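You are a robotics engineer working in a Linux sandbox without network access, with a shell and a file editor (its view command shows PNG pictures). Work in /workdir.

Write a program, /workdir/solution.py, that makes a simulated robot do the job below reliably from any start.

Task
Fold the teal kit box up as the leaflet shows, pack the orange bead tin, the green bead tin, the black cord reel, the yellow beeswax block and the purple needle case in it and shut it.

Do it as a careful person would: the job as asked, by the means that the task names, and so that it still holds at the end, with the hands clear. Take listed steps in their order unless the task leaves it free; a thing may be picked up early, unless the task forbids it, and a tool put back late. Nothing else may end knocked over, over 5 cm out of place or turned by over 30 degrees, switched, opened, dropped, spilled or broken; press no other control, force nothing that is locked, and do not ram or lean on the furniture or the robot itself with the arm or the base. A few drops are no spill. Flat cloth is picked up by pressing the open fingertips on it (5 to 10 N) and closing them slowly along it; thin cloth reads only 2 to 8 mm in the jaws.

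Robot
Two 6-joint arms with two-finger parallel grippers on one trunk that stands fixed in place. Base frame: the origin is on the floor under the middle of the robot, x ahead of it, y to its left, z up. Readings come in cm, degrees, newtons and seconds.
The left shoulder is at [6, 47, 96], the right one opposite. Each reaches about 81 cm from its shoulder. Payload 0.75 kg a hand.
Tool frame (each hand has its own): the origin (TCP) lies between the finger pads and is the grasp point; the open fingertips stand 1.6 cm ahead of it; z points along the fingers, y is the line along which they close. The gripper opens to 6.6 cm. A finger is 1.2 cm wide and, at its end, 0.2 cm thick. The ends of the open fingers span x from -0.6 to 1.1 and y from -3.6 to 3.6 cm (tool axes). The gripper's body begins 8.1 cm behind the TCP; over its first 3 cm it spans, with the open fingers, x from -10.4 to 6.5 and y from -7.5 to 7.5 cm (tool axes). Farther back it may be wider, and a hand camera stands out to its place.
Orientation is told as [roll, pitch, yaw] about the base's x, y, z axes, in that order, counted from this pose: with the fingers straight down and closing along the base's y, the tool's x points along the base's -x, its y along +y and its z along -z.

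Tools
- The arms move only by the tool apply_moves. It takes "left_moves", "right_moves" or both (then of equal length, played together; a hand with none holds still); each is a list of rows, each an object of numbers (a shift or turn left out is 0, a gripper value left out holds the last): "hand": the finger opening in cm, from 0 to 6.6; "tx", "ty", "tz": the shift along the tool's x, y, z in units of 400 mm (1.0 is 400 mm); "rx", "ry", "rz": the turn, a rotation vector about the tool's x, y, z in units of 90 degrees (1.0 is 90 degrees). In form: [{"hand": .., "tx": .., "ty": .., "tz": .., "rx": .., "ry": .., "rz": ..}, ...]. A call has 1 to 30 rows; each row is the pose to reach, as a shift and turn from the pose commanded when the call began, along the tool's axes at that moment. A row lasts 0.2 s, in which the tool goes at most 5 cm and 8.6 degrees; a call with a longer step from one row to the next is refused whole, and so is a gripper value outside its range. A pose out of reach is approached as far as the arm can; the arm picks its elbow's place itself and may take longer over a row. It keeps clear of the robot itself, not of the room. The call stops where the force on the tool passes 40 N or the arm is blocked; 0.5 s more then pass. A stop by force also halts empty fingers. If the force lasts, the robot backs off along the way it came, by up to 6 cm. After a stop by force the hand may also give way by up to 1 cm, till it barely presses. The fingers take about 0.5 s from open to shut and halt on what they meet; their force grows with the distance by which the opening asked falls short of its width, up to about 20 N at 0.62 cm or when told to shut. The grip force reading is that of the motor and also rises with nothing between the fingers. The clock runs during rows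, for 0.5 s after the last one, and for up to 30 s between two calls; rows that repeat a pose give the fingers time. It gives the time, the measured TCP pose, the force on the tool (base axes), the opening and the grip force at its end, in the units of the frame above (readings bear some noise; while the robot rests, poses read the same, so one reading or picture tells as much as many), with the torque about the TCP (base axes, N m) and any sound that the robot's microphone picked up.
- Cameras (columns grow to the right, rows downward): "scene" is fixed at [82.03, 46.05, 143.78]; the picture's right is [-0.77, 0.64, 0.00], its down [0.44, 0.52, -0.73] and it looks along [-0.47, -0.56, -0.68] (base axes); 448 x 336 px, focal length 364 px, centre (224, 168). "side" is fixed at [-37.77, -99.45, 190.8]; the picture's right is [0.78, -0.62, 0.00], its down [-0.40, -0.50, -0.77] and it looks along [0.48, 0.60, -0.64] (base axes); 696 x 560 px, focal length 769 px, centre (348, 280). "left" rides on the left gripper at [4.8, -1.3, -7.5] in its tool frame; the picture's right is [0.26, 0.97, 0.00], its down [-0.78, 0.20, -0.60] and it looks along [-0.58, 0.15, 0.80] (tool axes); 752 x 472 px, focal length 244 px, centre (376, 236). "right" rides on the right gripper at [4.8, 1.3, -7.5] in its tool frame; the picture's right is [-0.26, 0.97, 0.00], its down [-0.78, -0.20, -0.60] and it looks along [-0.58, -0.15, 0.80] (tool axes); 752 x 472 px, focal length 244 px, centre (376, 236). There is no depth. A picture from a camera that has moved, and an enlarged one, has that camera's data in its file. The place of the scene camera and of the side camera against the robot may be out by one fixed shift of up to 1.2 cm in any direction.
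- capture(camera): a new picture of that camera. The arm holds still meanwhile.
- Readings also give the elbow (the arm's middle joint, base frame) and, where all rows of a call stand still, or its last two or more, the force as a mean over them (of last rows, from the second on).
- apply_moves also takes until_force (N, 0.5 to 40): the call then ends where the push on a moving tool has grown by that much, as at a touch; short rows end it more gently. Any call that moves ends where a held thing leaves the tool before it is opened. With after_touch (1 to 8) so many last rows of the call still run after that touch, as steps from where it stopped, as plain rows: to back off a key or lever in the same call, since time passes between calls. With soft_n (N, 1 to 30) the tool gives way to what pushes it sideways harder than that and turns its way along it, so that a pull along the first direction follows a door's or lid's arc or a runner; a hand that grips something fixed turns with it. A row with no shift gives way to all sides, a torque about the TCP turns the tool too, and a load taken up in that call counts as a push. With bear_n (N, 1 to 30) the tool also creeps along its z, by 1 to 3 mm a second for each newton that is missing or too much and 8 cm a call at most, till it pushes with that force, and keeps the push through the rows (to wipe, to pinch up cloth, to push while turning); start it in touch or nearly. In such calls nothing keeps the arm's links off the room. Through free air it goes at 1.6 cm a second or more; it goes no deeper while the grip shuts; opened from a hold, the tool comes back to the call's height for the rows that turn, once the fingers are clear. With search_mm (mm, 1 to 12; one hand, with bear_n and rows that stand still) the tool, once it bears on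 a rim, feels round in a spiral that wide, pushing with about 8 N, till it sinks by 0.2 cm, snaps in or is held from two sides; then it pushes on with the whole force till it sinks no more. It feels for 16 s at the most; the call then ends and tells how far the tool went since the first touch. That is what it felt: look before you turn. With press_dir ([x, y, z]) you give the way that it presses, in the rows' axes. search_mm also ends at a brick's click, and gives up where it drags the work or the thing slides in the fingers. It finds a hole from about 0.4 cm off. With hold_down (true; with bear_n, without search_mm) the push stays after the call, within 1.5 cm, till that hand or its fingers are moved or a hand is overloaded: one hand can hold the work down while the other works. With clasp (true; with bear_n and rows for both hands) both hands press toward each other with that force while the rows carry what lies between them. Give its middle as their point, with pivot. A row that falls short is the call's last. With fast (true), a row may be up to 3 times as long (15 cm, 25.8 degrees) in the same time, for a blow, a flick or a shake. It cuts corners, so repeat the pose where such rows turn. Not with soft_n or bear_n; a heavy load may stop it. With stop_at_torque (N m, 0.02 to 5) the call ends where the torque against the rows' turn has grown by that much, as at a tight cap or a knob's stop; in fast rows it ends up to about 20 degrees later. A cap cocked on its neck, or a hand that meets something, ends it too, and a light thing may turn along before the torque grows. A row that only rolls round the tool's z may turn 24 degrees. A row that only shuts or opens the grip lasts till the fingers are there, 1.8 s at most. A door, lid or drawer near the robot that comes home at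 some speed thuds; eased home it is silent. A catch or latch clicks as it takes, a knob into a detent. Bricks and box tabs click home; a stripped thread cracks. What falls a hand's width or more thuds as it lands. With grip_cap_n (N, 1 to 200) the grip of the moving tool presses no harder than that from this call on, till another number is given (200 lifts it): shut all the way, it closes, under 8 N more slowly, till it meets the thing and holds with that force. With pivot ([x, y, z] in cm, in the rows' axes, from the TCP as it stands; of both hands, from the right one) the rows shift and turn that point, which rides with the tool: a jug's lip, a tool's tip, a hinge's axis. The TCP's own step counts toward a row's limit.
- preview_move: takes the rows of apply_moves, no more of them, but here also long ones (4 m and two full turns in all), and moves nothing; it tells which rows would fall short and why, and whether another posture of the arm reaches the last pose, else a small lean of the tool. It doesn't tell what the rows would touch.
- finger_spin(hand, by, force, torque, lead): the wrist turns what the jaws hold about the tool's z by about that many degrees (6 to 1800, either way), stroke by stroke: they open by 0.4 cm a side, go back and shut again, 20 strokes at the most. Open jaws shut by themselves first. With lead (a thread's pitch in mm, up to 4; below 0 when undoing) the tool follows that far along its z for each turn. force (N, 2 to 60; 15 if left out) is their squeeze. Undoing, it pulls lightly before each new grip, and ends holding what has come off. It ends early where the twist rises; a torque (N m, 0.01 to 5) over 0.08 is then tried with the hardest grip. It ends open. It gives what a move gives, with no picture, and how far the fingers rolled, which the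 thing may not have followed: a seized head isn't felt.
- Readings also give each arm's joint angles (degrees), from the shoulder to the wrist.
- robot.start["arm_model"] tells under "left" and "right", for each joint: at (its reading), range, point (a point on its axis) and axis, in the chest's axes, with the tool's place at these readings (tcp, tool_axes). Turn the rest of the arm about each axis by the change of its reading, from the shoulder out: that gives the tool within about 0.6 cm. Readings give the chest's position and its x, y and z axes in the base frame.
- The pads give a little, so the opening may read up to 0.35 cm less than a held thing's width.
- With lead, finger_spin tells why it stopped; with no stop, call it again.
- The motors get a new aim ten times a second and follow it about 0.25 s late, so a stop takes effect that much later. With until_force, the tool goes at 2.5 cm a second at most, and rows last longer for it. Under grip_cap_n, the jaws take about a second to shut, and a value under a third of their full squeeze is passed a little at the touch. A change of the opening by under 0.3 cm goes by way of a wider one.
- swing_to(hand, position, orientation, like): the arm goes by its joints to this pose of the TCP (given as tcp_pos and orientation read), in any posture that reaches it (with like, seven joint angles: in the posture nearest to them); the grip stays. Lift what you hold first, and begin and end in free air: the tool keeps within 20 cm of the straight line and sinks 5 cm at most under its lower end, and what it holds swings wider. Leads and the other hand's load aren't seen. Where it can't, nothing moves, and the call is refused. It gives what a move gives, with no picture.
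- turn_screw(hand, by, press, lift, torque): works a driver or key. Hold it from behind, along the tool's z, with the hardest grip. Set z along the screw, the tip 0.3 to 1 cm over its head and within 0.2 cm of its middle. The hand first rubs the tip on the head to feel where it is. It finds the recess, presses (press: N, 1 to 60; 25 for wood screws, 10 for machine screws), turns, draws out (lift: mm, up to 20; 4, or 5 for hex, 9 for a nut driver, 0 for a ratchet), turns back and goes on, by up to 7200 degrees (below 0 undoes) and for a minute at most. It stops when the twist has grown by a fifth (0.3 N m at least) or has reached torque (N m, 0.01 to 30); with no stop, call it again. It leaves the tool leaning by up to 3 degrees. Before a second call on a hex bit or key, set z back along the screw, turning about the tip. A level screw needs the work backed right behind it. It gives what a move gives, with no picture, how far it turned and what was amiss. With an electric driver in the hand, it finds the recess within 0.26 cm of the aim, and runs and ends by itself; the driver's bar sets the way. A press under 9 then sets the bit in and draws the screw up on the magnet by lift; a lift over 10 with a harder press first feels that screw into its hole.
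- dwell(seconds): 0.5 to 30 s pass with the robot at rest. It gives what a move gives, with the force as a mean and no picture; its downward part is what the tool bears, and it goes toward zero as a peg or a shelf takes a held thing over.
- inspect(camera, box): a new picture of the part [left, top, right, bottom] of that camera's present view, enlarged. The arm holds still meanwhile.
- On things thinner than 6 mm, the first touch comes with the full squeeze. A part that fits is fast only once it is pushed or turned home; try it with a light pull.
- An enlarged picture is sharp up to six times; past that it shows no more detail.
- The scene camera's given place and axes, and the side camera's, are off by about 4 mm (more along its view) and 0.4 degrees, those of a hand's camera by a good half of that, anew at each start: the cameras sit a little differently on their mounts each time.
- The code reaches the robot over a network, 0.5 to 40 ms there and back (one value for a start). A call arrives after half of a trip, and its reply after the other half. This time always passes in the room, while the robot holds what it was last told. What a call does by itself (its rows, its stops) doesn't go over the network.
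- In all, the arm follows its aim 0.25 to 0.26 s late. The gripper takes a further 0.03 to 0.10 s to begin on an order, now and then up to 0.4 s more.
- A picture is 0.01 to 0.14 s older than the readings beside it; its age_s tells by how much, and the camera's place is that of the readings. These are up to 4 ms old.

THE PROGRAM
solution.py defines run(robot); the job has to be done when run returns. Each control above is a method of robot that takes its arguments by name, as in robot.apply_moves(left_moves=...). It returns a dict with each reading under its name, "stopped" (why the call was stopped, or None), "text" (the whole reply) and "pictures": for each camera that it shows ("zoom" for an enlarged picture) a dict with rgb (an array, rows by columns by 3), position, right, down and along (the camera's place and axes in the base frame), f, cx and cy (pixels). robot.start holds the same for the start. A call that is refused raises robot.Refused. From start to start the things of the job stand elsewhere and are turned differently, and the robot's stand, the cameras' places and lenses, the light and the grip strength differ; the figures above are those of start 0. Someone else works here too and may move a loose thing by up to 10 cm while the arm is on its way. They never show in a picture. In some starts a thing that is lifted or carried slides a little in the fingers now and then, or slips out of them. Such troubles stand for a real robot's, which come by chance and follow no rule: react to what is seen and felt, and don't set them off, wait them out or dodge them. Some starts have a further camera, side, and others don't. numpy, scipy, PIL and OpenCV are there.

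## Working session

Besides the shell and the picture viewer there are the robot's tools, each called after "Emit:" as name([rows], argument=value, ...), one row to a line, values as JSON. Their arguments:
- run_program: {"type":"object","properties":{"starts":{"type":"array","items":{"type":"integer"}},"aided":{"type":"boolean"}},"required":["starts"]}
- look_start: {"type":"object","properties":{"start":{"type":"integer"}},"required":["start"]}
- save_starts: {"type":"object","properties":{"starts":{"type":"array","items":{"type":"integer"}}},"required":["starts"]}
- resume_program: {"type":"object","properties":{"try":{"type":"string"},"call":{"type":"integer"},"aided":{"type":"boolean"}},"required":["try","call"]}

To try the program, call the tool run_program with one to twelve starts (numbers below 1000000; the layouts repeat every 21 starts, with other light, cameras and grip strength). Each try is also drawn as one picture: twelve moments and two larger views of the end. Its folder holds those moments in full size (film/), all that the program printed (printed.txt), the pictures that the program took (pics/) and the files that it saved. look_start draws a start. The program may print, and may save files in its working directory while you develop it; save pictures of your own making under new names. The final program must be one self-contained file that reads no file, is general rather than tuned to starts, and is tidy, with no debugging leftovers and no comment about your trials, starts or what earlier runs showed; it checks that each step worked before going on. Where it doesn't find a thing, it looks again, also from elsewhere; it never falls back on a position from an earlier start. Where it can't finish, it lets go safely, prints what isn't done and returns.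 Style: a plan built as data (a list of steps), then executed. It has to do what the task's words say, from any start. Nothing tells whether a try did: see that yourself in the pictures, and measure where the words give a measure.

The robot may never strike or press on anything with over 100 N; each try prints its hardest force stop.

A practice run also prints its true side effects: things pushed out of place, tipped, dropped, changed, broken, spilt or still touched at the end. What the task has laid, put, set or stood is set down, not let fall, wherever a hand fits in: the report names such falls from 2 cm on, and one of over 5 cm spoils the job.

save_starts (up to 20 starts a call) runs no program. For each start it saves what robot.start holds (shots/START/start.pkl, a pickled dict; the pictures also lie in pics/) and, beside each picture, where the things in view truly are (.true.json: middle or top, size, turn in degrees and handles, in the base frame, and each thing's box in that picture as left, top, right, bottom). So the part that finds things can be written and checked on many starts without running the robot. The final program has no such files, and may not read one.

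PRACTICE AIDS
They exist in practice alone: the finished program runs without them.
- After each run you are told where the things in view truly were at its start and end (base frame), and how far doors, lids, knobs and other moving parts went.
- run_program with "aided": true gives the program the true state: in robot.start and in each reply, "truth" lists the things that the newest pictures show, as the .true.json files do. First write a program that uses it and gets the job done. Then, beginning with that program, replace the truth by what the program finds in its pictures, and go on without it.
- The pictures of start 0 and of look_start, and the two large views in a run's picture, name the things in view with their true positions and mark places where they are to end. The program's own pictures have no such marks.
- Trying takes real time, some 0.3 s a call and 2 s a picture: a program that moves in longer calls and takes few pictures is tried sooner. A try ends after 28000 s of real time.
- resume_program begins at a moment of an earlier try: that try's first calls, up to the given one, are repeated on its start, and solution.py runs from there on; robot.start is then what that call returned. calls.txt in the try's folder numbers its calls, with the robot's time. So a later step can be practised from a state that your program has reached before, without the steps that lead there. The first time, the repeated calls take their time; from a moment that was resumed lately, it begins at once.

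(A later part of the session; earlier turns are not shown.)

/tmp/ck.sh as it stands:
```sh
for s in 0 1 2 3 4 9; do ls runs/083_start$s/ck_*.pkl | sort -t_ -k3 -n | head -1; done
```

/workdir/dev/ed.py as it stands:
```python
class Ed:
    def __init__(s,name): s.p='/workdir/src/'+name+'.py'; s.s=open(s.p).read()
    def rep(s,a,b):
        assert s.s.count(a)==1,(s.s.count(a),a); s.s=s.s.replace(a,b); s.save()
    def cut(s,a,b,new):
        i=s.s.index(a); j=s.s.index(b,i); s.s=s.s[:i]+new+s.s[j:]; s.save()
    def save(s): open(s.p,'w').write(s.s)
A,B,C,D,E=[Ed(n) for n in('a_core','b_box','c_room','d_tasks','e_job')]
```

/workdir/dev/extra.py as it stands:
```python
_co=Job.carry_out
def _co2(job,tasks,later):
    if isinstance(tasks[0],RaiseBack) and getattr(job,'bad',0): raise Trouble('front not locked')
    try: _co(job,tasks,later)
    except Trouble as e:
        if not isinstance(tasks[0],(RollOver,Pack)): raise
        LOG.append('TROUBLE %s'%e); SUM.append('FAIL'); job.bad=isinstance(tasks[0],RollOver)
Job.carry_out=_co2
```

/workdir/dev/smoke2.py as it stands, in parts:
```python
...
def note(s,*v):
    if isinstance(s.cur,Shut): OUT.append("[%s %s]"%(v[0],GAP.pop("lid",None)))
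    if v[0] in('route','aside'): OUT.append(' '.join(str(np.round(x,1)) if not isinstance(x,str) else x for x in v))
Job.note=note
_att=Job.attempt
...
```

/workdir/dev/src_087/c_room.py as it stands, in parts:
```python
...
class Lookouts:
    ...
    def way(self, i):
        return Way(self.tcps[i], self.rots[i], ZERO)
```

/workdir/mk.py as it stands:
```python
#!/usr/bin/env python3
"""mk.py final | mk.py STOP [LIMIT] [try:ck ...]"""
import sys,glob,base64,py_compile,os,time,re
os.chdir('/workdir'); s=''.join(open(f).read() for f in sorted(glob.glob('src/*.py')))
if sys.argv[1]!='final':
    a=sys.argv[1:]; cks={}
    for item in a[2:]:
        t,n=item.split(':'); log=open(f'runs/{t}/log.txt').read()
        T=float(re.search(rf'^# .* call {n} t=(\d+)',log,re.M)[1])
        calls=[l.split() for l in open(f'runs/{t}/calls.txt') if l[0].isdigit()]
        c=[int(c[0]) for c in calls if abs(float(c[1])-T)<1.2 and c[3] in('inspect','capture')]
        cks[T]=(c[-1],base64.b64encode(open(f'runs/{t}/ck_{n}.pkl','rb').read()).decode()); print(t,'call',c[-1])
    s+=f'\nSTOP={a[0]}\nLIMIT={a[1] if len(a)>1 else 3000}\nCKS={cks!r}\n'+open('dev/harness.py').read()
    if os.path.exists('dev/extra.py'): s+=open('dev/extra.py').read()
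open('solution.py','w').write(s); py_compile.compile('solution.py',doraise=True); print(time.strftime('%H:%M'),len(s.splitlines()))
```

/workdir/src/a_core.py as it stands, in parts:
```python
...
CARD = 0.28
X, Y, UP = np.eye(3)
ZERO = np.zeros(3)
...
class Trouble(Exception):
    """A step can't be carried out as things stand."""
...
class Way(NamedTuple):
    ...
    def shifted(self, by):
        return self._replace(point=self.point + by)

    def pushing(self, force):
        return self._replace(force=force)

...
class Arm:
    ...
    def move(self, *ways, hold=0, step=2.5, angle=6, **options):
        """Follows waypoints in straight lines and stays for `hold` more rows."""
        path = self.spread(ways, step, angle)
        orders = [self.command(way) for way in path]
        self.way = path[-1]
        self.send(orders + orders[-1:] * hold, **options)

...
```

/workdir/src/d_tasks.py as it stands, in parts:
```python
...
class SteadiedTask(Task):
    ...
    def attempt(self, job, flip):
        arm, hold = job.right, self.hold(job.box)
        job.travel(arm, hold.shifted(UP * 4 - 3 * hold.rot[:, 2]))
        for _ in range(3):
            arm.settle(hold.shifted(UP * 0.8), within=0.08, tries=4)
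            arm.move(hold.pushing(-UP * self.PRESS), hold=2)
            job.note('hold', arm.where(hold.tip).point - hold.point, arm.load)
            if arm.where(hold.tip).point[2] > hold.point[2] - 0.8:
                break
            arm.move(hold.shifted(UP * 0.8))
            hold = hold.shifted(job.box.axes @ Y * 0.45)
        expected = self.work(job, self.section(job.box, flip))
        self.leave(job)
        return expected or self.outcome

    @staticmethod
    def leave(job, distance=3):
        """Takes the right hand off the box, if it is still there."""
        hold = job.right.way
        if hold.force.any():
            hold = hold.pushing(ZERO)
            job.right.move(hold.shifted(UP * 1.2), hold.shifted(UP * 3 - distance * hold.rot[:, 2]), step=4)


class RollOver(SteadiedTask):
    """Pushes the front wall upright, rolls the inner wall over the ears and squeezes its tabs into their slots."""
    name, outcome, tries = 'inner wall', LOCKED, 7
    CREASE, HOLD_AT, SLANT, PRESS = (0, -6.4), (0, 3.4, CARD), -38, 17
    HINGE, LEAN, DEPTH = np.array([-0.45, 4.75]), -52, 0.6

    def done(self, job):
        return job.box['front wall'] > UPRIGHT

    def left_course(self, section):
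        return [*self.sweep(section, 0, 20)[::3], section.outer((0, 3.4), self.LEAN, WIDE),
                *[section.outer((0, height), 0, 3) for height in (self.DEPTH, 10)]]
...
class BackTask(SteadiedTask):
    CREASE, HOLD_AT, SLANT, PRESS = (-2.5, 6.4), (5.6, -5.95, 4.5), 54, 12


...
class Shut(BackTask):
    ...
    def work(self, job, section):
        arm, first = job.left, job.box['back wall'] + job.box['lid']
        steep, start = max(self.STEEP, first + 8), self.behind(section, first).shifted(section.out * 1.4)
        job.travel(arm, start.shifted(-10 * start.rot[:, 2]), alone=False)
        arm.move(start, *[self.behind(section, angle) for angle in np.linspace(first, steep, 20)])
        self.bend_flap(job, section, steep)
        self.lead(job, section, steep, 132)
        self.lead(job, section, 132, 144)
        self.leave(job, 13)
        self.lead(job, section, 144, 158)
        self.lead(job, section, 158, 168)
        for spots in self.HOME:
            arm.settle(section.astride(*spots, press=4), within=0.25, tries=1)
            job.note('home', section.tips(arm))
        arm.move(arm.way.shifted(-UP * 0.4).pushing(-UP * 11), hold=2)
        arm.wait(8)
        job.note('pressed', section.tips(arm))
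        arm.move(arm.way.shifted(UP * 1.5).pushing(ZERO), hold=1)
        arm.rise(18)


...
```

```bash
cd /workdir; PYTHONPATH=dev python3 - <<'E'
from ed import *
D.rep('''    def leave(job, distance=3):
        """Takes the right hand off the box, if it is still there."""
        hold = job.right.way
        if hold.force.any():
            hold = hold.pushing(ZERO)
            job.right.move(hold.shifted(UP * 1.2), hold.shifted(UP * 3 - distance * hold.rot[:, 2]), step=4)
''','''    def leave(job, aside=0):
        """Takes the right hand off the box, if it is still there."""
        hold = job.right.way.pushing(ZERO)
        if job.right.way.force.any():
            clear = hold.shifted(UP * 3 - 3 * hold.rot[:, 2])
            job.right.move(hold.shifted(UP * 1.2), clear, clear.shifted(np.array([0.15, -1, 0.2]) * aside), step=4)
''')
D.rep("self.leave(job, 13)","self.leave(job, 18)")
D.rep("(-2.5, 6.4), (5.6, -5.95, 4.5)","(-3.5, 6.4), (5.6, -5.95, 4.5)")
E
for f in $(bash /tmp/ck.sh | head -4); do timeout 550 python3 dev/smoke2.py $f | sed 's/.*flap|/../' & done; wait
```

```text
..route [ 36.   6. -40.] 0.8 69.9 3|route [ 36.   6. -40.] 0.8 5.4 1|back wall|yellow beeswax block|purple needle case|orange bead tin|green bead tin|black cord reel|black cord reel|[hold 48.6]|[hold 48.7]|[hold 48.4]|[over 6.8]|[bend 6.5]|[bend 7.2]|[bend 7.1]|[bend 6.8]|[bend 6.6]|[bend 6.1]|[lead 3.4]|[lead 0.6]|[lead 0.1]|[lead 0.0]|[home 0.0]|[home 0.1]|[home 0.1]|[pressed 0.5]|lid {} {'inner wall': 1.8, 'back wall': 3.1, 'lid': 1.3} calls 622 t 1229 cpu 34 

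..route [34. 20.  0.] 0.9 19.8 1|back wall|yellow beeswax block|yellow beeswax block|purple needle case|purple needle case|orange bead tin|orange bead tin|green bead tin|green bead tin|black cord reel|black cord reel|[hold 36.4]|[hold 36.4]|[hold 36.0]|[over 5.7]|[bend 5.9]|[bend 6.9]|[bend 6.5]|[bend 6.2]|[bend 6.0]|[bend 5.5]|[lead 2.6]|[lead 0.2]|[lead 0.0]|[lead 0.0]|[home 0.0]|[home 0.0]|[home 0.2]|[pressed 0.4]|lid {} {'inner wall': 1.8, 'back wall': 2.6, 'lid': 1.0} calls 689 t 1320 cpu 35 

..route [ 34.  14. -10.] 2.2 37.8 1|aside yellow beeswax block 144|aside orange bead tin 144|route [ 36.  14. -10.] 2.4 37.4 1|back wall|yellow beeswax block|purple needle case|purple needle case|orange bead tin|green bead tin|green bead tin|black cord reel|[hold 42.3]|[hold 42.1]|[hold 41.7]|[over 5.7]|[bend 5.9]|[bend 6.8]|[bend 6.8]|[bend 6.5]|[bend 6.2]|[bend 5.8]|[lead 2.9]|[lead 0.4]|[lead 0.1]|[lead 0.0]|[home 0.0]|[home 0.0]|[home 0.2]|[pressed 0.4]|lid {} {'inner wall': 1.8, 'back wall': 2.6, 'lid': 1.1} calls 701 t 1349 cpu 37 

..route [ 36.   6. -40.] 0.8 69.8 3|aside orange bead tin 328|route [ 36.   6. -40.] 0.8 69.8 3|route [ 36.   6. -40.] 0.8 5.7 1|back wall|yellow beeswax block|purple needle case|orange bead tin|green bead tin|black cord reel|black cord reel|[hold 48.6]|[hold 48.7]|[hold 48.4]|[over 6.8]|[bend 6.5]|[bend 7.2]|[bend 7.1]|[bend 6.8]|[bend 6.6]|[bend 6.1]|[lead 3.4]|[lead 0.6]|[lead 0.1]|[lead 0.0]|[home 0.0]|[home 0.1]|[home 0.1]|[pressed 0.5]|lid {} {'inner wall': 1.8, 'back wall': 3.1, 'lid': 1.3} calls 667 t 1306 cpu 38 
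```

```bash
cd /workdir; PYTHONPATH=dev python3 - <<'E'
from ed import *
D.rep('''            hold = hold.shifted(job.box.axes @ Y * 0.45)
''','''            hold = hold.shifted(job.box.axes @ Y * 0.45)
        else:
            raise Trouble('the right hand finds no hold on the box')
''')
E
sed -i 's/^Job.note=note/Job.note=note; RollOver.PRESS=BackTask.PRESS=0.01/' dev/smoke.py dev/smoke2.py
for f in $(bash /tmp/ck.sh | head -4); do timeout 550 python3 dev/smoke2.py $f | sed 's/.*flap|/../' & done; wait
```

```text
..route [ 36.   6. -40.] 0.8 69.9 3|route [ 36.   6. -40.] 0.8 5.4 1|back wall|yellow beeswax block|purple needle case|orange bead tin|green bead tin|black cord reel|black cord reel|[hold 48.6]|[over 7.6]|[bend 7.2]|[bend 7.1]|[bend 7.2]|[bend 7.3]|[bend 7.4]|[bend 7.4]|[lead 3.9]|[lead 2.2]|[lead 0.5]|[lead 8.0]|[home 8.5]|[home 12.6]|[home 14.8]|[pressed 16.4]|lid {'lid': (-1.6, 'right')} {'inner wall': 0.3, 'back wall': 3.2, 'lid': 16.5} calls 580 t 1189 cpu 34 

..route [34. 20.  0.] 0.9 19.8 1|back wall|yellow beeswax block|yellow beeswax block|purple needle case|purple needle case|orange bead tin|orange bead tin|green bead tin|green bead tin|black cord reel|black cord reel|[hold 36.4]|[over 6.8]|[bend 6.8]|[bend 7.0]|[bend 7.1]|[bend 7.1]|[bend 7.2]|[bend 7.2]|[lead 3.4]|[lead 2.3]|[lead 0.4]|[lead 7.7]|[home 9.0]|[home 12.7]|[home 14.9]|[pressed 16.4]|lid {} {'inner wall': 0.3, 'back wall': 2.8, 'lid': 15.9} calls 647 t 1280 cpu 36 

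..route [ 34.  14. -10.] 2.2 37.8 1|aside yellow beeswax block 144|aside orange bead tin 144|route [ 36.  14. -10.] 2.4 37.4 1|back wall|yellow beeswax block|purple needle case|purple needle case|orange bead tin|green bead tin|green bead tin|black cord reel|[hold 42.3]|[over 6.8]|[bend 6.9]|[bend 6.9]|[bend 6.9]|[bend 7.0]|[bend 7.1]|[bend 7.1]|[lead 3.6]|[lead 2.4]|[lead 0.4]|[lead 9.0]|[home 10.2]|[home 13.6]|[home 15.6]|[pressed 17.0]|lid {} {'inner wall': 0.3, 'back wall': 2.8, 'lid': 16.6} calls 659 t 1309 cpu 38 

..route [ 36.   6. -40.] 0.8 69.8 3|aside orange bead tin 328|route [ 36.   6. -40.] 0.8 69.8 3|route [ 36.   6. -40.] 0.8 5.7 1|back wall|yellow beeswax block|purple needle case|orange bead tin|green bead tin|black cord reel|black cord reel|[hold 48.6]|[over 7.6]|[bend 7.2]|[bend 7.1]|[bend 7.2]|[bend 7.3]|[bend 7.4]|[bend 7.4]|[lead 3.9]|[lead 2.2]|[lead 0.5]|[lead 8.0]|[home 8.5]|[home 12.6]|[home 14.8]|[pressed 16.4]|lid {'lid': (-1.6, 'right')} {'inner wall': 0.3, 'back wall': 3.2, 'lid': 16.5} calls 625 t 1266 cpu 38 
```

```bash
cd /workdir; PYTHONPATH=dev python3 - <<'E'
from ed import *
D.rep('''            clear = hold.shifted(UP * 3 - 3 * hold.rot[:, 2])
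            job.right.move(hold.shifted(UP * 1.2), clear, clear.shifted(np.array([0.15, -1, 0.2]) * aside), step=4)
''','''            clear = hold.shifted(UP * 1.2 - 5 * hold.rot[:, 2])
            job.right.move(hold.shifted(UP * 0.8), clear, clear.shifted(np.array([0.3, -1, 0.2]) * aside), step=4)
''')
E
sed -i 's/if isinstance(s.cur,Shut): OUT.append("\[%s %s\]"%(v\[0\],GAP.pop("lid",None)))/if isinstance(s.cur,SteadiedTask): OUT.append("[%s %s]"%(v[0],GAP.pop(s.cur.name,None)))/' dev/smoke2.py
for f in $(bash /tmp/ck.sh | head -2); do timeout 550 python3 dev/smoke2.py $f | sed 's/.*wall top|/../' & done; wait
```

```text
..[hold 34.8]|[under 13.7]|[lifted 11.4]|[upright 5.8]|[roll 4.9]|[roll 4.6]|[roll 4.1]|[roll 3.5]|[roll 3.0]|[roll 2.5]|[narrow 0.9]|[squeeze 0.3]|inner wall|route [52. 16. 80.] 3.4 10.9 1|left wing|left wing|left wing|left wing|right wing|right wing|right wing|right wing|route [ 56.  22. 120.] 3.0 6.6 1|flap|flap|[route None]|route [34. 20.  0.] 0.9 19.8 1|[hold 36.5]|[grip 25.1]|[raised 2.8]|back wall|yellow beeswax block|yellow beeswax block|purple needle case|purple needle case|orange bead tin|orange bead tin|green bead tin|green bead tin|black cord reel|black cord reel|[hold 36.4]|[over 6.8]|[bend 6.8]|[bend 7.0]|[bend 7.1]|[bend 7.1]|[bend 7.2]|[bend 7.2]|[lead 3.4]|[lead 2.3]|[lead 0.7]|[lead 10.4]|[home 11.7]|[home 15.4]|[home 17.5]|[pressed 18.9]|lid {} {'inner wall': 1.4, 'back wall': 2.8, 'lid': 18.5} calls 647 t 1280 cpu 16 

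..[route None]|route [ 38.  12. 140.] 1.3 34.6 1|[aside None]|aside orange bead tin 384|[measured None]|[carry 25.6]|[carry 25.0]|[carry 27.4]|[route 63.4]|route [ 38.  12. 140.] 1.3 24.3 1|[hold 34.2]|[under 13.6]|[lifted 11.3]|[upright 5.8]|[roll 4.9]|[roll 4.6]|[roll 4.1]|[roll 3.5]|[roll 3.0]|[roll 2.5]|[narrow 0.9]|[squeeze 0.3]|inner wall|route [50. 20. 90.] 3.4 10.2 1|left wing|left wing|left wing|left wing|right wing|right wing|right wing|right wing|route [ 56.  22. 120.] 3.0 5.1 1|flap|flap|[route None]|route [ 36.   6. -40.] 0.8 69.8 3|[aside None]|aside orange bead tin 328|[measured None]|[carry 89.9]|[carry 89.8]|[carry 31.9]|[route 31.4]|route [ 36.   6. -40.] 0.8 69.8 3|[route 31.9]|route [ 36.   6. -40.] 0.8 5.7 1|[hold 38.0]|[grip 24.9]|[raised 3.2]|back wall|yellow beeswax block|purple needle case|orange bead tin|green bead tin|black cord reel|black cord reel|[hold 48.6]|[over 7.6]|[bend 7.2]|[bend 7.1]|[bend 7.2]|[bend 7.3]|[bend 7.4]|[bend 7.4]|[lead 3.9]|[lead 2.2]|[lead 0.8]|[lead 9.9]|[home 10.3]|[home 13.9]|[home 15.8]|[pressed 17.3]|lid {'lid': (-1.0, 'right')} {'inner wall': 1.3, 'back wall': 3.2, 'lid': 17.4} calls 625 t 1266 cpu 19 
```

```bash
cd /workdir; grep -n "HOLD_AT, SLANT" dev/src_087/d_tasks.py; grep -n "DEPTH\|squeezing(" dev/src_087/d_tasks.py | head; grep -l "short" runs/08[5-7]*/log.txt; grep -h "STOP" runs/08[5-7]*/log.txt | sed 's/[0-9.]\+/N/g' | sort | uniq -c | sort -rn | head
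```

```text
425:    CREASE, HOLD_AT, SLANT, PRESS = (-3, 6.4), (5.8, -6.3, 4.45), 54, 10
396:        def squeezing(height, tilt, press, pull=0):
403:        arm.move(squeezing(1.3, -4, 2), hold=3, grip_cap_n=200)
410:                arm.move(squeezing(height, -19, 5, 4 + 2 * count), angle=4, hold=3)
412:                arm.move(squeezing(height, 0, 2, 4 + 2 * count), angle=4, hold=2)
416:                arm.move(squeezing(height, -12, 4), hold=2)
417:                arm.move(squeezing(height, 10, 12 + 2 * count), angle=4, hold=2)
    103   STOP stopped in row N (left hand): the held thing left the tool; the commanded pose is now the measured one
     45   STOP stopped in row N (left hand): the force on the tool passed its limit at N N (the readings are from after the stop); the commanded
     13   STOP stopped in row N (left hand): the force on the tool passed its limit at N N (the readings are from after the stop); the commande
```

```bash
cd /workdir; grep -n "HOLD_AT" dev/src_087/d_tasks.py; PYTHONPATH=dev python3 - <<'E'
from ed import *
D.rep("(0, -6.4), (0, 3.4, CARD), -38, 17","(0, -6.4), (0, 3.9, CARD), -38, 18")
E
./mk.py 12 3000
```

```text
276:        return Way(box.at(*self.HOLD_AT), rot, TIPS - X * 0.6, 3.5)
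325:    name, outcome, tries, HOLD_AT = 'front wall', {'front wall': 48}, 6, (0, 3.2, CARD)
361:    name, outcome, tries, HOLD_AT = 'inner wall', LOCKED, 5, (0, 4.5, CARD)
425:    CREASE, HOLD_AT, SLANT, PRESS = (-3, 6.4), (5.8, -6.3, 4.45), 54, 10
04:53 2111
```

Emit:
run_program(starts=[9,0,4,2,1,3], aided=true)

```text
start 9: the program ran to its end; ended at 1304 s after 730 calls; force stops 6, the hardest at 46 N; side effects: none; picture: runs/088_start9/film.png
truly, at the start (base frame, cm): teal kit box middle [37.9, 7.4, 74.1], turned -82.0 degrees; orange bead tin middle [39.0, -19.6, 75.0], turned 92.0 degrees; teal kit box inside top [38.1, 7.4, 74.3], turned -82.0 degrees; green bead tin middle [28.4, -14.0, 75.0], turned 93.0 degrees; black cord reel middle [47.0, -20.6, 75.1], turned -157.0 degrees; yellow beeswax block middle [52.5, -11.2, 74.9], turned -32.0 degrees; purple needle case middle [38.1, -11.8, 74.8], turned -72.0 degrees; teal kit box front wall middle [29.4, 6.2, 74.1], turned to -0.0 degrees (shut 90.0, open 0.0); teal kit box wall top middle [27.0, 5.8, 74.1], turned to -0.0 degrees (shut 90.0, open 0.0); teal kit box right side middle [39.4, -3.4, 74.1], turned to 0.0 degrees (shut 90.0, open 0.0); teal kit box inner wall middle [24.5, 5.5, 74.1], turned to 0.0 degrees (shut 90.0, open 0.0); teal kit box right front ear middle [30.7, -4.5, 74.1], turned to -0.0 degrees (shut 90.0, open 0.0); teal kit box back wall middle [46.4, 8.5, 74.1], turned to -0.0 degrees (shut 90.0, open 0.0); teal kit box left side middle [36.4, 18.1, 74.1], turned to 0.0 degrees (shut 90.0, open 0.0); teal kit box left front ear middle [27.7, 16.8, 74.1], turned to -0.0 degrees (shut 90.0, open 0.0); teal kit box right back ear middle [47.8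, -2.2, 74.1], turned to 0.0 degrees (shut 90.0, open 0.0)
truly, at the end (base frame, cm): teal kit box middle [54.0, 22.9, 74.2], turned 130.0 degrees; orange bead tin middle [39.0, -19.6, 75.0], turned 92.0 degrees; teal kit box inside top [53.9, 22.8, 74.3], turned 130.0 degrees; green bead tin middle [31.0, 56.8, 75.0], turned 116.0 degrees; black cord reel middle [47.0, -20.6, 75.1], turned -157.0 degrees; yellow beeswax block middle [52.5, -11.2, 74.9], turned -32.0 degrees; purple needle case middle [57.0, -21.0, 74.8], turned -90.0 degrees; teal kit box right back ear middle [44.2, 23.4, 76.5], turned to 64.0 degrees (shut 90.0, open 0.0); teal kit box right lid wing middle [36.0, 17.9, 75.7], turned to 103.4 degrees (shut 90.0, open 0.0); teal kit box right side middle [48.3, 29.7, 76.3], turned to 83.9 degrees (shut 90.0, open 0.0); teal kit box inner wall middle [59.5, 27.5, 79.2], turned to 67.6 degrees (shut 90.0, open 0.0); teal kit box back wall middle [47.5, 17.3, 74.2], turned to -0.0 degrees (shut 90.0, open 0.0); teal kit box right front ear middle [54.9, 31.8, 76.6], turned to 82.6 degrees (shut 90.0, open 0.0); teal kit box left back ear middle [53.1, 13.2, 76.7], turned to 68.8 degrees (shut 90.0, open 0.0); teal kit box lid middle [41.3, 12.1, 74.2], turned to -0.0 degrees (shut 90.0, open 0.0); teal kit box lid flap middle [36.1, 7.7, 75.6], turned to 55.8 degrees (shut 90.0, open 0.0)
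truly, parts that move: teal kit box front wall turns from 90 (shut) to 0 (open) degrees: -0 at the start, -0.2 to 95.6 on the way, 52.7 at the end; teal kit box wall top turns from 90 (shut) to 0 (open) degrees: -0 at the start, -0 to 60.5 on the way, 32.9 at the end; teal kit box right side turns from 90 (shut) to 0 (open) degrees: 0 at the start, 0 to 142.6 on the way, 83.9 at the end; teal kit box inner wall turns from 90 (shut) to 0 (open) degrees: 0 at the start, -0.9 to 125.6 on the way, 67.6 at the end; teal kit box right front ear turns from 90 (shut) to 0 (open) degrees: -0 at the start, -18.9 to 141.6 on the way, 82.6 at the end; teal kit box back wall turns from 90 (shut) to 0 (open) degrees: -0 at the start, -0.5 to 1.9 on the way, -0 at the end; teal kit box left side turns from 90 (shut) to 0 (open) degrees: 0 at the start, 0 to 143.4 on the way, 79.7 at the end; teal kit box left front ear turns from 90 (shut) to 0 (open) degrees: -0 at the start, -21.4 to 139.4 on the way, 79.5 at the end
LS28 LS68 ! LS80 LS82 RS30 RS68 RS76 RS78 RS84 LF76 RF78 LB86 RB86 WT12 WT26 IW59 IW101 ! IW67 ! IW96 ! IW97 ! IW97 ! IW109 FAIL LW32 LW67 LW99 RW55 RW81 RW103 FL39 FL55 TROUBLE front not locked | calls 730 t 1304 real 1441 cpu 31

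start 0: the program ran to its end; ended at 1108 s after 638 calls; force stops 6, the hardest at 49 N; side effects: none; picture: runs/088_start0/film.png
truly, at the start (base frame, cm): teal kit box middle [37.9, 0.2, 74.1], turned 14.0 degrees; orange bead tin middle [43.3, -22.2, 75.0], turned -88.0 degrees; teal kit box inside top [37.8, 0.3, 74.3], turned 14.0 degrees; green bead tin middle [33.0, -22.5, 75.0], turned 96.0 degrees; black cord reel middle [53.1, -14.1, 75.1], turned 121.0 degrees; yellow beeswax block middle [50.8, -20.9, 74.9], turned -136.0 degrees; purple needle case middle [59.8, -14.3, 74.8], turned 33.0 degrees; teal kit box back wall middle [35.8, 8.5, 74.1], turned to -0.0 degrees (shut 90.0, open 0.0); teal kit box lid middle [33.8, 16.3, 74.1], turned to -0.0 degrees (shut 90.0, open 0.0); teal kit box left back ear middle [25.3, 5.7, 74.1], turned to 0.0 degrees (shut 90.0, open 0.0); teal kit box left lid wing middle [24.2, 14.1, 74.1], turned to 0.0 degrees (shut 90.0, open 0.0); teal kit box right back ear middle [46.2, 11.1, 74.1], turned to 0.0 degrees (shut 90.0, open 0.0); teal kit box left side middle [27.4, -2.5, 74.1], turned to 0.0 degrees (shut 90.0, open 0.0); teal kit box right lid wing middle [43.2, 19.0, 74.1], turned to 0.0 degrees (shut 90.0, open 0.0); teal kit box right side middle [48.4, 2.8, 74.1], turned to 0.0 degrees (shut 90.0, open 0.0); teal kit box lid flap middle [31.9, 23.6, 74.1], turned to 0.0 degrees (shut 90.0, open 0.0)
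truly, at the end (base frame, cm): teal kit box middle [53.0, 22.1, 74.2], turned 129.0 degrees; orange bead tin middle [43.3, -22.2, 75.0], turned -88.0 degrees; teal kit box inside top [52.9, 22.0, 74.3], turned 129.0 degrees; green bead tin middle [32.9, -24.5, 75.0], turned 101.0 degrees; black cord reel middle [53.1, -14.1, 75.1], turned 121.0 degrees; yellow beeswax block middle [50.8, -20.9, 74.9], turned -136.0 degrees; purple needle case middle [59.8, -14.3, 74.8], turned 33.0 degrees; teal kit box right back ear middle [43.5, 22.9, 76.6], turned to 70.1 degrees (shut 90.0, open 0.0); teal kit box right lid wing middle [34.9, 17.6, 75.7], turned to 97.8 degrees (shut 90.0, open 0.0); teal kit box right side middle [47.4, 29.0, 76.3], turned to 82.7 degrees (shut 90.0, open 0.0); teal kit box inner wall middle [59.0, 27.0, 79.7], turned to 57.1 degrees (shut 90.0, open 0.0); teal kit box back wall middle [46.4, 16.7, 74.2], turned to -0.0 degrees (shut 90.0, open 0.0); teal kit box left back ear middle [52.0, 12.1, 76.8], turned to 66.0 degrees (shut 90.0, open 0.0); teal kit box right front ear middle [54.1, 31.0, 76.6], turned to 81.2 degrees (shut 90.0, open 0.0); teal kit box lid middle [40.1, 11.6, 74.2], turned to 0.1 degrees (shut 90.0, open 0.0); teal kit box lid flap middle [34.8, 7.3, 75.6], turned to 54.8 degrees (shut 90.0, open 0.0)
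truly, parts that move: teal kit box back wall turns from 90 (shut) to 0 (open) degrees: -0 at the start, -0.8 to 2.7 on the way, -0 at the end; teal kit box lid turns from 90 (shut) to 0 (open) degrees: -0 at the start, -0.7 to 0.1 on the way, 0.1 at the end; teal kit box left back ear turns from 90 (shut) to 0 (open) degrees: 0 at the start, -43.6 to 137.3 on the way, 66 at the end; teal kit box left lid wing turns from 90 (shut) to 0 (open) degrees: 0 at the start, 0 to 172 on the way, 99.2 at the end; teal kit box right back ear turns from 90 (shut) to 0 (open) degrees: 0 at the start, -23.9 to 146.7 on the way, 70.1 at the end; teal kit box left side turns from 90 (shut) to 0 (open) degrees: 0 at the start, 0 to 150.2 on the way, 73.2 at the end; teal kit box right lid wing turns from 90 (shut) to 0 (open) degrees: 0 at the start, 0 to 172 on the way, 97.8 at the end; teal kit box right side turns from 90 (shut) to 0 (open) degrees: 0 at the start, 0 to 144.6 on the way, 82.7 at the end
LS22 LS67 LS81 RS22 LS90 RS49 RS67 RS83 LF80 ! RF80 LB81 LB81 RB87 WT7 WT16 IW56 ! IW73 ! IW54 ! IW54 IW65 ! IW100 ! IW101 FAIL LW30 LW68 LW101 RW38 RW68 RW96 FL27 FL54 TROUBLE front not locked | calls 638 t 1108 real 1341 cpu 36

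start 4: the program ran to its end; ended at 843 s after 490 calls; force stops 5, the hardest at 48 N; side effects: none; picture: runs/088_start4/film.png
truly, at the start (base frame, cm): teal kit box middle [38.5, 36.5, 74.1], turned -134.0 degrees; orange bead tin middle [29.8, 1.4, 75.0], turned 157.0 degrees; teal kit box inside top [38.7, 36.4, 74.3], turned -134.0 degrees; green bead tin middle [28.3, 9.5, 75.0], turned -92.0 degrees; black cord reel middle [48.3, -4.1, 75.1], turned -46.0 degrees; yellow beeswax block middle [39.0, 2.6, 74.9], turned 6.0 degrees; purple needle case middle [55.3, -0.4, 74.8], turned -23.0 degrees; teal kit box right side middle [31.0, 28.8, 74.1], turned to 0.0 degrees (shut 90.0, open 0.0); teal kit box right back ear middle [37.1, 22.9, 74.1], turned to 0.0 degrees (shut 90.0, open 0.0); teal kit box back wall middle [44.7, 30.6, 74.1], turned to -0.0 degrees (shut 90.0, open 0.0); teal kit box right front ear middle [24.7, 34.9, 74.1], turned to -0.0 degrees (shut 90.0, open 0.0); teal kit box front wall middle [32.4, 42.5, 74.1], turned to -0.0 degrees (shut 90.0, open 0.0); teal kit box wall top middle [30.6, 44.2, 74.1], turned to -0.0 degrees (shut 90.0, open 0.0); teal kit box inner wall middle [28.8, 45.9, 74.1], turned to -0.0 degrees (shut 90.0, open 0.0); teal kit box right lid wing middle [43.8, 17.7, 74.1], turned to 0.0 degrees (shut 90.0, open 0.0); teal kit box lid middle [50.5, 24.9, 74.1], turned to -0.0 degrees (shut 90.0, open 0.0)
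truly, at the end (base frame, cm): teal kit box middle [31.0, -50.2, 5.7], turned 175.0 degrees; orange bead tin middle [31.2, 63.3, 75.0], turned 164.0 degrees; teal kit box inside top [31.0, -50.0, 5.5], turned 175.0 degrees; green bead tin middle [31.4, 55.8, 75.0], turned -88.0 degrees; black cord reel middle [48.3, -4.1, 75.1], turned -46.0 degrees; yellow beeswax block middle [58.7, 5.7, 74.9], turned -45.0 degrees; purple needle case middle [55.3, -0.4, 74.8], turned -23.0 degrees; box leaflet middle [78.5, 14.3, 87.3], turned -89.0 degrees
truly, parts that move: teal kit box right side turns from 90 (shut) to 0 (open) degrees: 0 at the start, 0 to 147.5 on the way, 73.9 at the end; teal kit box right back ear turns from 90 (shut) to 0 (open) degrees: 0 at the start, -32.6 to 148 on the way, 88.2 at the end; teal kit box back wall turns from 90 (shut) to 0 (open) degrees: -0 at the start, -1.6 to 0.5 on the way, -1.1 at the end; teal kit box right front ear turns from 90 (shut) to 0 (open) degrees: -0 at the start, -32.7 to 141.8 on the way, 79.9 at the end; teal kit box front wall turns from 90 (shut) to 0 (open) degrees: -0 at the start, -0.2 to 74.8 on the way, 30.3 at the end; teal kit box wall top turns from 90 (shut) to 0 (open) degrees: -0 at the start, -0 to 106.4 on the way, 64.1 at the end; teal kit box inner wall turns from 90 (shut) to 0 (open) degrees: -0 at the start, -0.6 to 12.6 on the way, 1.6 at the end; teal kit box right lid wing turns from 90 (shut) to 0 (open) degrees: 0 at the start, 0 to 0 on the way, 0 at the end
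RS31 RS68 RS81 RS88 LS31 LS68 LS64 LS83 ! LF78 RF78 LB85 RB89 WT8 WT25 ! IW7 ! IW24 ! IW10 ! IW-4 ! IW-4 FAIL ! LW-1 TROUBLE the left hand has no place to look from | calls 490 t 843 real 1092 cpu 76

start 2: the program ran to its end; ended at 1262 s after 736 calls; force stops 10, the hardest at 50 N; side effects: none; picture: runs/088_start2/film.png
truly, at the start (base frame, cm): teal kit box middle [54.6, 20.0, 74.1], turned -4.0 degrees; orange bead tin middle [29.2, 11.8, 75.0], turned -96.0 degrees; teal kit box inside top [54.6, 20.1, 74.3], turned -4.0 degrees; green bead tin middle [53.6, -4.0, 75.0], turned -1.0 degrees; black cord reel middle [39.8, 2.6, 75.1], turned -77.0 degrees; yellow beeswax block middle [33.5, -2.6, 74.9], turned 101.0 degrees; purple needle case middle [43.0, -4.3, 74.8], turned 33.0 degrees; teal kit box left front ear middle [43.2, 11.9, 74.1], turned to -0.0 degrees (shut 90.0, open 0.0); teal kit box inner wall middle [53.6, 6.5, 74.1], turned to 0.0 degrees (shut 90.0, open 0.0); teal kit box left side middle [43.8, 20.7, 74.1], turned to 0.0 degrees (shut 90.0, open 0.0); teal kit box wall top middle [53.8, 8.9, 74.1], turned to 0.0 degrees (shut 90.0, open 0.0); teal kit box left back ear middle [44.4, 29.2, 74.1], turned to 0.0 degrees (shut 90.0, open 0.0); teal kit box front wall middle [54.0, 11.4, 74.1], turned to -0.0 degrees (shut 90.0, open 0.0); teal kit box left lid wing middle [46.0, 37.5, 74.1], turned to 0.0 degrees (shut 90.0, open 0.0); teal kit box back wall middle [55.1, 28.5, 74.1], turned to -0.0 degrees (shut 90.0, open 0.0); teal kit box right front ear middle [64.7, 10.4, 74.1], turned to -0.0 degrees (shut 90.0, open 0.0)
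truly, at the end (base frame, cm): teal kit box middle [52.2, 18.5, 74.1], turned 31.0 degrees; orange bead tin middle [31.6, 57.5, 75.0], turned -91.0 degrees; teal kit box inside top [52.1, 18.6, 74.3], turned 31.0 degrees; green bead tin middle [53.6, -4.0, 75.0], turned -1.0 degrees; black cord reel middle [48.3, -4.6, 75.1], turned -95.0 degrees; yellow beeswax block middle [26.9, 54.8, 74.9], turned 46.0 degrees; purple needle case middle [42.9, -4.2, 74.8], turned 34.0 degrees; teal kit box lid flap middle [40.2, 38.6, 75.6], turned to 56.0 degrees (shut 90.0, open 0.0); teal kit box left lid wing middle [36.7, 28.9, 75.7], turned to 96.9 degrees (shut 90.0, open 0.0); teal kit box right lid wing middle [50.4, 37.0, 75.7], turned to 99.4 degrees (shut 90.0, open 0.0); teal kit box lid middle [43.7, 32.7, 74.2], turned to -0.0 degrees (shut 90.0, open 0.0); red warp roller middle [52.6, 59.0, 77.0], turned -90.0 degrees; teal kit box left back ear middle [42.9, 21.2, 76.5], turned to 64.3 degrees (shut 90.0, open 0.0); teal kit box right back ear middle [54.5, 27.8, 76.6], turned to 70.4 degrees (shut 90.0, open 0.0); teal kit box back wall middle [47.8, 25.8, 74.2], turned to 0.0 degrees (shut 90.0, open 0.0); green cloth roller middle [52.6, 66.2, 77.0], turned -90.0 degrees
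truly, parts that move: teal kit box left front ear turns from 90 (shut) to 0 (open) degrees: -0 at the start, -27.2 to 142.5 on the way, 83.5 at the end; teal kit box inner wall turns from 90 (shut) to 0 (open) degrees: 0 at the start, -1.2 to 123.1 on the way, 69 at the end; teal kit box left side turns from 90 (shut) to 0 (open) degrees: 0 at the start, -0.4 to 145.6 on the way, 85 at the end; teal kit box wall top turns from 90 (shut) to 0 (open) degrees: 0 at the start, 0 to 60.3 on the way, 27.8 at the end; teal kit box left back ear turns from 90 (shut) to 0 (open) degrees: 0 at the start, -27.2 to 140.4 on the way, 64.3 at the end; teal kit box front wall turns from 90 (shut) to 0 (open) degrees: -0 at the start, -0.3 to 94.4 on the way, 52.2 at the end; teal kit box left lid wing turns from 90 (shut) to 0 (open) degrees: 0 at the start, 0 to 172 on the way, 96.9 at the end; teal kit box back wall turns from 90 (shut) to 0 (open) degrees: -0 at the start, -0.4 to 3.2 on the way, 0 at the end
! LS-1 ! LS98 RS29 RS68 RS75 RS86 LS29 LS68 LS77 LS85 LF78 RF80 LB80 LB83 RB86 WT8 WT25 ! IW32 IW58 ! IW68 ! IW66 ! IW71 ! IW-1 ! IW92 FAIL ! LW-0 ! LW-1 LW38 LW67 LW96 RW53 RW68 RW99 FL52 TROUBLE front not locked | calls 736 t 1262 real 1442 cpu 39

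start 1: the program ran to its end; ended at 1099 s after 622 calls; force stops 8, the hardest at 45 N; side effects: none; picture: runs/088_start1/film.png
truly, at the start (base frame, cm): teal kit box middle [31.9, 10.4, 74.1], turned -104.0 degrees; orange bead tin middle [30.4, -9.5, 75.0], turned -111.0 degrees; teal kit box inside top [32.1, 10.3, 74.3], turned -104.0 degrees; green bead tin middle [55.3, -7.0, 75.0], turned -37.0 degrees; black cord reel middle [32.2, -19.2, 75.1], turned 147.0 degrees; yellow beeswax block middle [44.5, -14.8, 74.9], turned 66.0 degrees; purple needle case middle [53.3, -18.5, 74.8], turned -16.0 degrees; teal kit box left side middle [34.5, 20.9, 74.1], turned to 0.0 degrees (shut 90.0, open 0.0); teal kit box back wall middle [40.3, 8.4, 74.1], turned to -0.0 degrees (shut 90.0, open 0.0); teal kit box front wall middle [23.6, 12.4, 74.1], turned to -0.0 degrees (shut 90.0, open 0.0); teal kit box left back ear middle [42.7, 18.9, 74.1], turned to 0.0 degrees (shut 90.0, open 0.0); teal kit box wall top middle [21.2, 13.0, 74.1], turned to -0.0 degrees (shut 90.0, open 0.0); teal kit box left front ear middle [25.9, 22.9, 74.1], turned to -0.0 degrees (shut 90.0, open 0.0); teal kit box right side middle [29.4, -0.2, 74.1], turned to 0.0 degrees (shut 90.0, open 0.0); teal kit box inner wall middle [18.8, 13.5, 74.1], turned to -0.0 degrees (shut 90.0, open 0.0); teal kit box right back ear middle [37.7, -2.1, 74.1], turned to 0.0 degrees (shut 90.0, open 0.0)
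truly, at the end (base frame, cm): teal kit box middle [56.0, 22.6, 74.1], turned 119.0 degrees; orange bead tin middle [32.2, 55.2, 75.0], turned -115.0 degrees; teal kit box inside top [55.8, 22.5, 74.3], turned 119.0 degrees; green bead tin middle [55.3, -7.0, 75.0], turned -37.0 degrees; black cord reel middle [32.2, -19.2, 75.1], turned 147.0 degrees; yellow beeswax block middle [44.5, -14.8, 74.9], turned 66.0 degrees; purple needle case middle [53.3, -18.5, 74.8], turned -16.0 degrees; teal kit box right back ear middle [46.7, 25.1, 76.6], turned to 71.1 degrees (shut 90.0, open 0.0); teal kit box right side middle [51.6, 30.4, 76.3], turned to 82.6 degrees (shut 90.0, open 0.0); teal kit box inner wall middle [63.2, 26.7, 80.0], turned to 31.1 degrees (shut 90.0, open 0.0); teal kit box right front ear middle [58.6, 31.3, 76.6], turned to 81.0 degrees (shut 90.0, open 0.0); red warp roller middle [47.6, 44.0, 77.0], turned -90.0 degrees; teal kit box wall top middle [64.0, 27.1, 77.8], turned to 34.9 degrees (shut 90.0, open 0.0); teal kit box right lid wing middle [37.3, 21.4, 75.8], turned to 97.6 degrees (shut 90.0, open 0.0); teal kit box back wall middle [48.5, 18.4, 74.1], turned to 0.0 degrees (shut 90.0, open 0.0); teal kit box left back ear middle [53.1, 13.6, 76.4], turned to 68.8 degrees (shut 90.0, open 0.0)
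truly, parts that move: teal kit box left side turns from 90 (shut) to 0 (open) degrees: 0 at the start, 0 to 148.7 on the way, 87.9 at the end; teal kit box back wall turns from 90 (shut) to 0 (open) degrees: -0 at the start, -0.5 to 0.6 on the way, 0 at the end; teal kit box front wall turns from 90 (shut) to 0 (open) degrees: -0 at the start, -3.5 to 96.3 on the way, 50.5 at the end; teal kit box left back ear turns from 90 (shut) to 0 (open) degrees: 0 at the start, -37.7 to 145.9 on the way, 68.8 at the end; teal kit box wall top turns from 90 (shut) to 0 (open) degrees: -0 at the start, -0.1 to 56.9 on the way, 34.9 at the end; teal kit box left front ear turns from 90 (shut) to 0 (open) degrees: -0 at the start, -37.7 to 145.4 on the way, 85.5 at the end; teal kit box right side turns from 90 (shut) to 0 (open) degrees: 0 at the start, 0 to 141.7 on the way, 82.6 at the end; teal kit box inner wall turns from 90 (shut) to 0 (open) degrees: -0 at the start, -0.5 to 57.6 on the way, 31.1 at the end
! LS24 LS68 LS80 LS89 RS20 RS39 RS68 RS76 RS83 LF81 RF74 LB86 RB88 WT12 ! IW13 ! IW14 ! IW35 ! IW24 ! IW21 ! IW59 ! IW41 FAIL LW32 LW67 LW99 RW38 RW68 RW97 FL-3 FL28 FL52 TROUBLE front not locked | calls 622 t 1100 real 1310 cpu 33

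start 3: the program ran to its end; ended at 1126 s after 670 calls; force stops 6, the hardest at 50 N; side effects: none; picture: runs/088_start3/film.png
truly, at the start (base frame, cm): teal kit box middle [35.6, 11.0, 74.1], turned -89.0 degrees; orange bead tin middle [34.8, -16.9, 75.0], turned -18.0 degrees; teal kit box inside top [35.8, 11.0, 74.3], turned -89.0 degrees; green bead tin middle [42.7, -15.4, 75.0], turned -104.0 degrees; black cord reel middle [27.5, -23.8, 75.1], turned -6.0 degrees; yellow beeswax block middle [47.7, -5.3, 74.9], turned -157.0 degrees; purple needle case middle [58.3, -11.0, 74.8], turned -4.0 degrees; teal kit box right side middle [35.8, 0.2, 74.1], turned to 0.0 degrees (shut 90.0, open 0.0); teal kit box front wall middle [27.1, 10.8, 74.1], turned to -0.0 degrees (shut 90.0, open 0.0); teal kit box wall top middle [24.6, 10.8, 74.1], turned to -0.0 degrees (shut 90.0, open 0.0); teal kit box right front ear middle [27.1, 0.0, 74.1], turned to -0.0 degrees (shut 90.0, open 0.0); teal kit box back wall middle [44.2, 11.2, 74.1], turned to -0.0 degrees (shut 90.0, open 0.0); teal kit box inner wall middle [22.1, 10.7, 74.1], turned to 0.0 degrees (shut 90.0, open 0.0); teal kit box right back ear middle [44.3, 0.4, 74.1], turned to 0.0 degrees (shut 90.0, open 0.0); teal kit box left side middle [35.4, 21.8, 74.1], turned to 0.0 degrees (shut 90.0, open 0.0); teal kit box left front ear middle [26.7, 21.6, 74.1], turned to -0.0 degrees (shut 90.0, open 0.0)
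truly, at the end (base frame, cm): teal kit box middle [56.9, 23.0, 74.2], turned 119.0 degrees; orange bead tin middle [34.8, -16.9, 75.0], turned -18.0 degrees; teal kit box inside top [56.8, 23.0, 74.3], turned 119.0 degrees; green bead tin middle [42.7, -15.4, 75.0], turned -104.0 degrees; black cord reel middle [27.5, -23.8, 75.1], turned -6.0 degrees; yellow beeswax block middle [47.7, -5.3, 74.9], turned -157.0 degrees; purple needle case middle [58.3, -11.0, 74.8], turned -4.0 degrees; teal kit box right back ear middle [48.2, 25.8, 76.7], turned to 85.5 degrees (shut 90.0, open 0.0); teal kit box right side middle [52.5, 30.9, 76.3], turned to 80.2 degrees (shut 90.0, open 0.0); teal kit box inner wall middle [63.6, 26.8, 79.7], turned to 57.6 degrees (shut 90.0, open 0.0); teal kit box right front ear middle [59.5, 31.8, 76.7], turned to 79.8 degrees (shut 90.0, open 0.0); red warp roller middle [47.6, 44.0, 77.0], turned -90.0 degrees; teal kit box wall top middle [64.9, 27.5, 77.9], turned to 25.9 degrees (shut 90.0, open 0.0); teal kit box right lid wing middle [38.2, 21.8, 75.7], turned to 96.7 degrees (shut 90.0, open 0.0); teal kit box back wall middle [49.4, 18.9, 74.2], turned to -0.0 degrees (shut 90.0, open 0.0); teal kit box left back ear middle [54.5, 14.2, 76.6], turned to 82.2 degrees (shut 90.0, open 0.0)
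truly, parts that move: teal kit box right side turns from 90 (shut) to 0 (open) degrees: 0 at the start, 0 to 137.8 on the way, 80.2 at the end; teal kit box front wall turns from 90 (shut) to 0 (open) degrees: -0 at the start, -0.3 to 95.5 on the way, 53 at the end; teal kit box wall top turns from 90 (shut) to 0 (open) degrees: -0 at the start, -0.1 to 66.5 on the way, 25.9 at the end; teal kit box right front ear turns from 90 (shut) to 0 (open) degrees: -0 at the start, -8.2 to 141.9 on the way, 79.8 at the end; teal kit box back wall turns from 90 (shut) to 0 (open) degrees: -0 at the start, -0.3 to 2.8 on the way, -0 at the end; teal kit box inner wall turns from 90 (shut) to 0 (open) degrees: 0 at the start, -1.2 to 120.2 on the way, 57.6 at the end; teal kit box right back ear turns from 90 (shut) to 0 (open) degrees: 0 at the start, -8.2 to 146.2 on the way, 85.5 at the end; teal kit box left side turns from 90 (shut) to 0 (open) degrees: 0 at the start, 0 to 145 on the way, 82.4 at the end
LS27 LS67 LS82 RS21 RS23 RS66 RS78 RS80 RF80 LB85 RB86 LF82 WT7 WT12 ! IW27 IW57 ! IW37 ! IW48 IW65 ! IW68 ! IW61 FAIL LW6 LW7 ! LW57 LW101 RW35 RW68 RW96 FL33 FL52 TROUBLE front not locked | calls 670 t 1126 real 1316 cpu 28
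```

```bash
cd /workdir; cat sec.sh; ./sec.sh 088 9 'inner wall' 3 | cut -c1-170
```

```text
#!/bin/bash
# sec.sh RUN START 'task regex' [count] [skip]
awk -v pat="^# ($3)" '/^# /{p=($0~pat)} p' runs/$1_start$2/log.txt | grep -v " end \| look " | sed 's/the force on the tool passed its limit at/F/; s/(the readings.*//; s/; the commanded.*//' | grep -v "^! .*stopped" | tail -n +${5:-1} | head -${4:-60} | cut -c1-160
# inner wall call 277 t=559
  277 route [44.0,10.0,150.0] 0.80 14.63 1 w6.57 g0 F-4/0 | FW-0 WT26 IW-0 @39.5,15.1,131 t0
  277 aside purple needle case 512 w6.57 g0 F-4/0 | FW-0 WT26 IW-0 @39.5,15.1,131 t0
```

```bash
cd /workdir; ./sec.sh 088 4 'inner wall' 7 | cut -c1-190; ./sec.sh 088 1 'inner wall' 3 | cut -c1-170
```

```text
# inner wall call 255 t=483
  255 route [40.0,16.0,140.0] 1.67 72.20 1 w6.57 g0 F-5/0 | FW-0 WT32 IW0 @45.7,29.2,-41 t0
  255 aside green bead tin 240 w6.57 g0 F-5/0 | FW-0 WT32 IW0 @45.7,29.2,-41 t0
  257 measured left [28.73,9.59,55.46] [28.73,9.89,180.0] [31.5,55.94,60.0] w6.57 g0 F-3/0 | FW-0 WT32 IW0 @45.7,29.2,-41 t0
  263 carry 3.59 w3.59 g9 F3/0 | FW-0 WT32 IW0 @45.7,29.2,-41 t0
  264 carry 3.59 w3.59 g10 F-4/0 | FW-0 WT32 IW0 @45.7,29.2,-41 t0
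  265 carry 3.59 w3.59 g9 F1/-0 | FW-0 WT32 IW0 @45.7,29.2,-41 t0
# inner wall call 255 t=496
  255 route [40.0,12.0,140.0] 1.27 33.77 1 w6.58 g0 F-4/-0 | FW-1 WT9 IW8 @44.5,16.5,-51 t0
  255 aside orange bead tin 352 w6.58 g0 F-4/-0 | FW-1 WT9 IW8 @44.5,16.5,-51 t0
```

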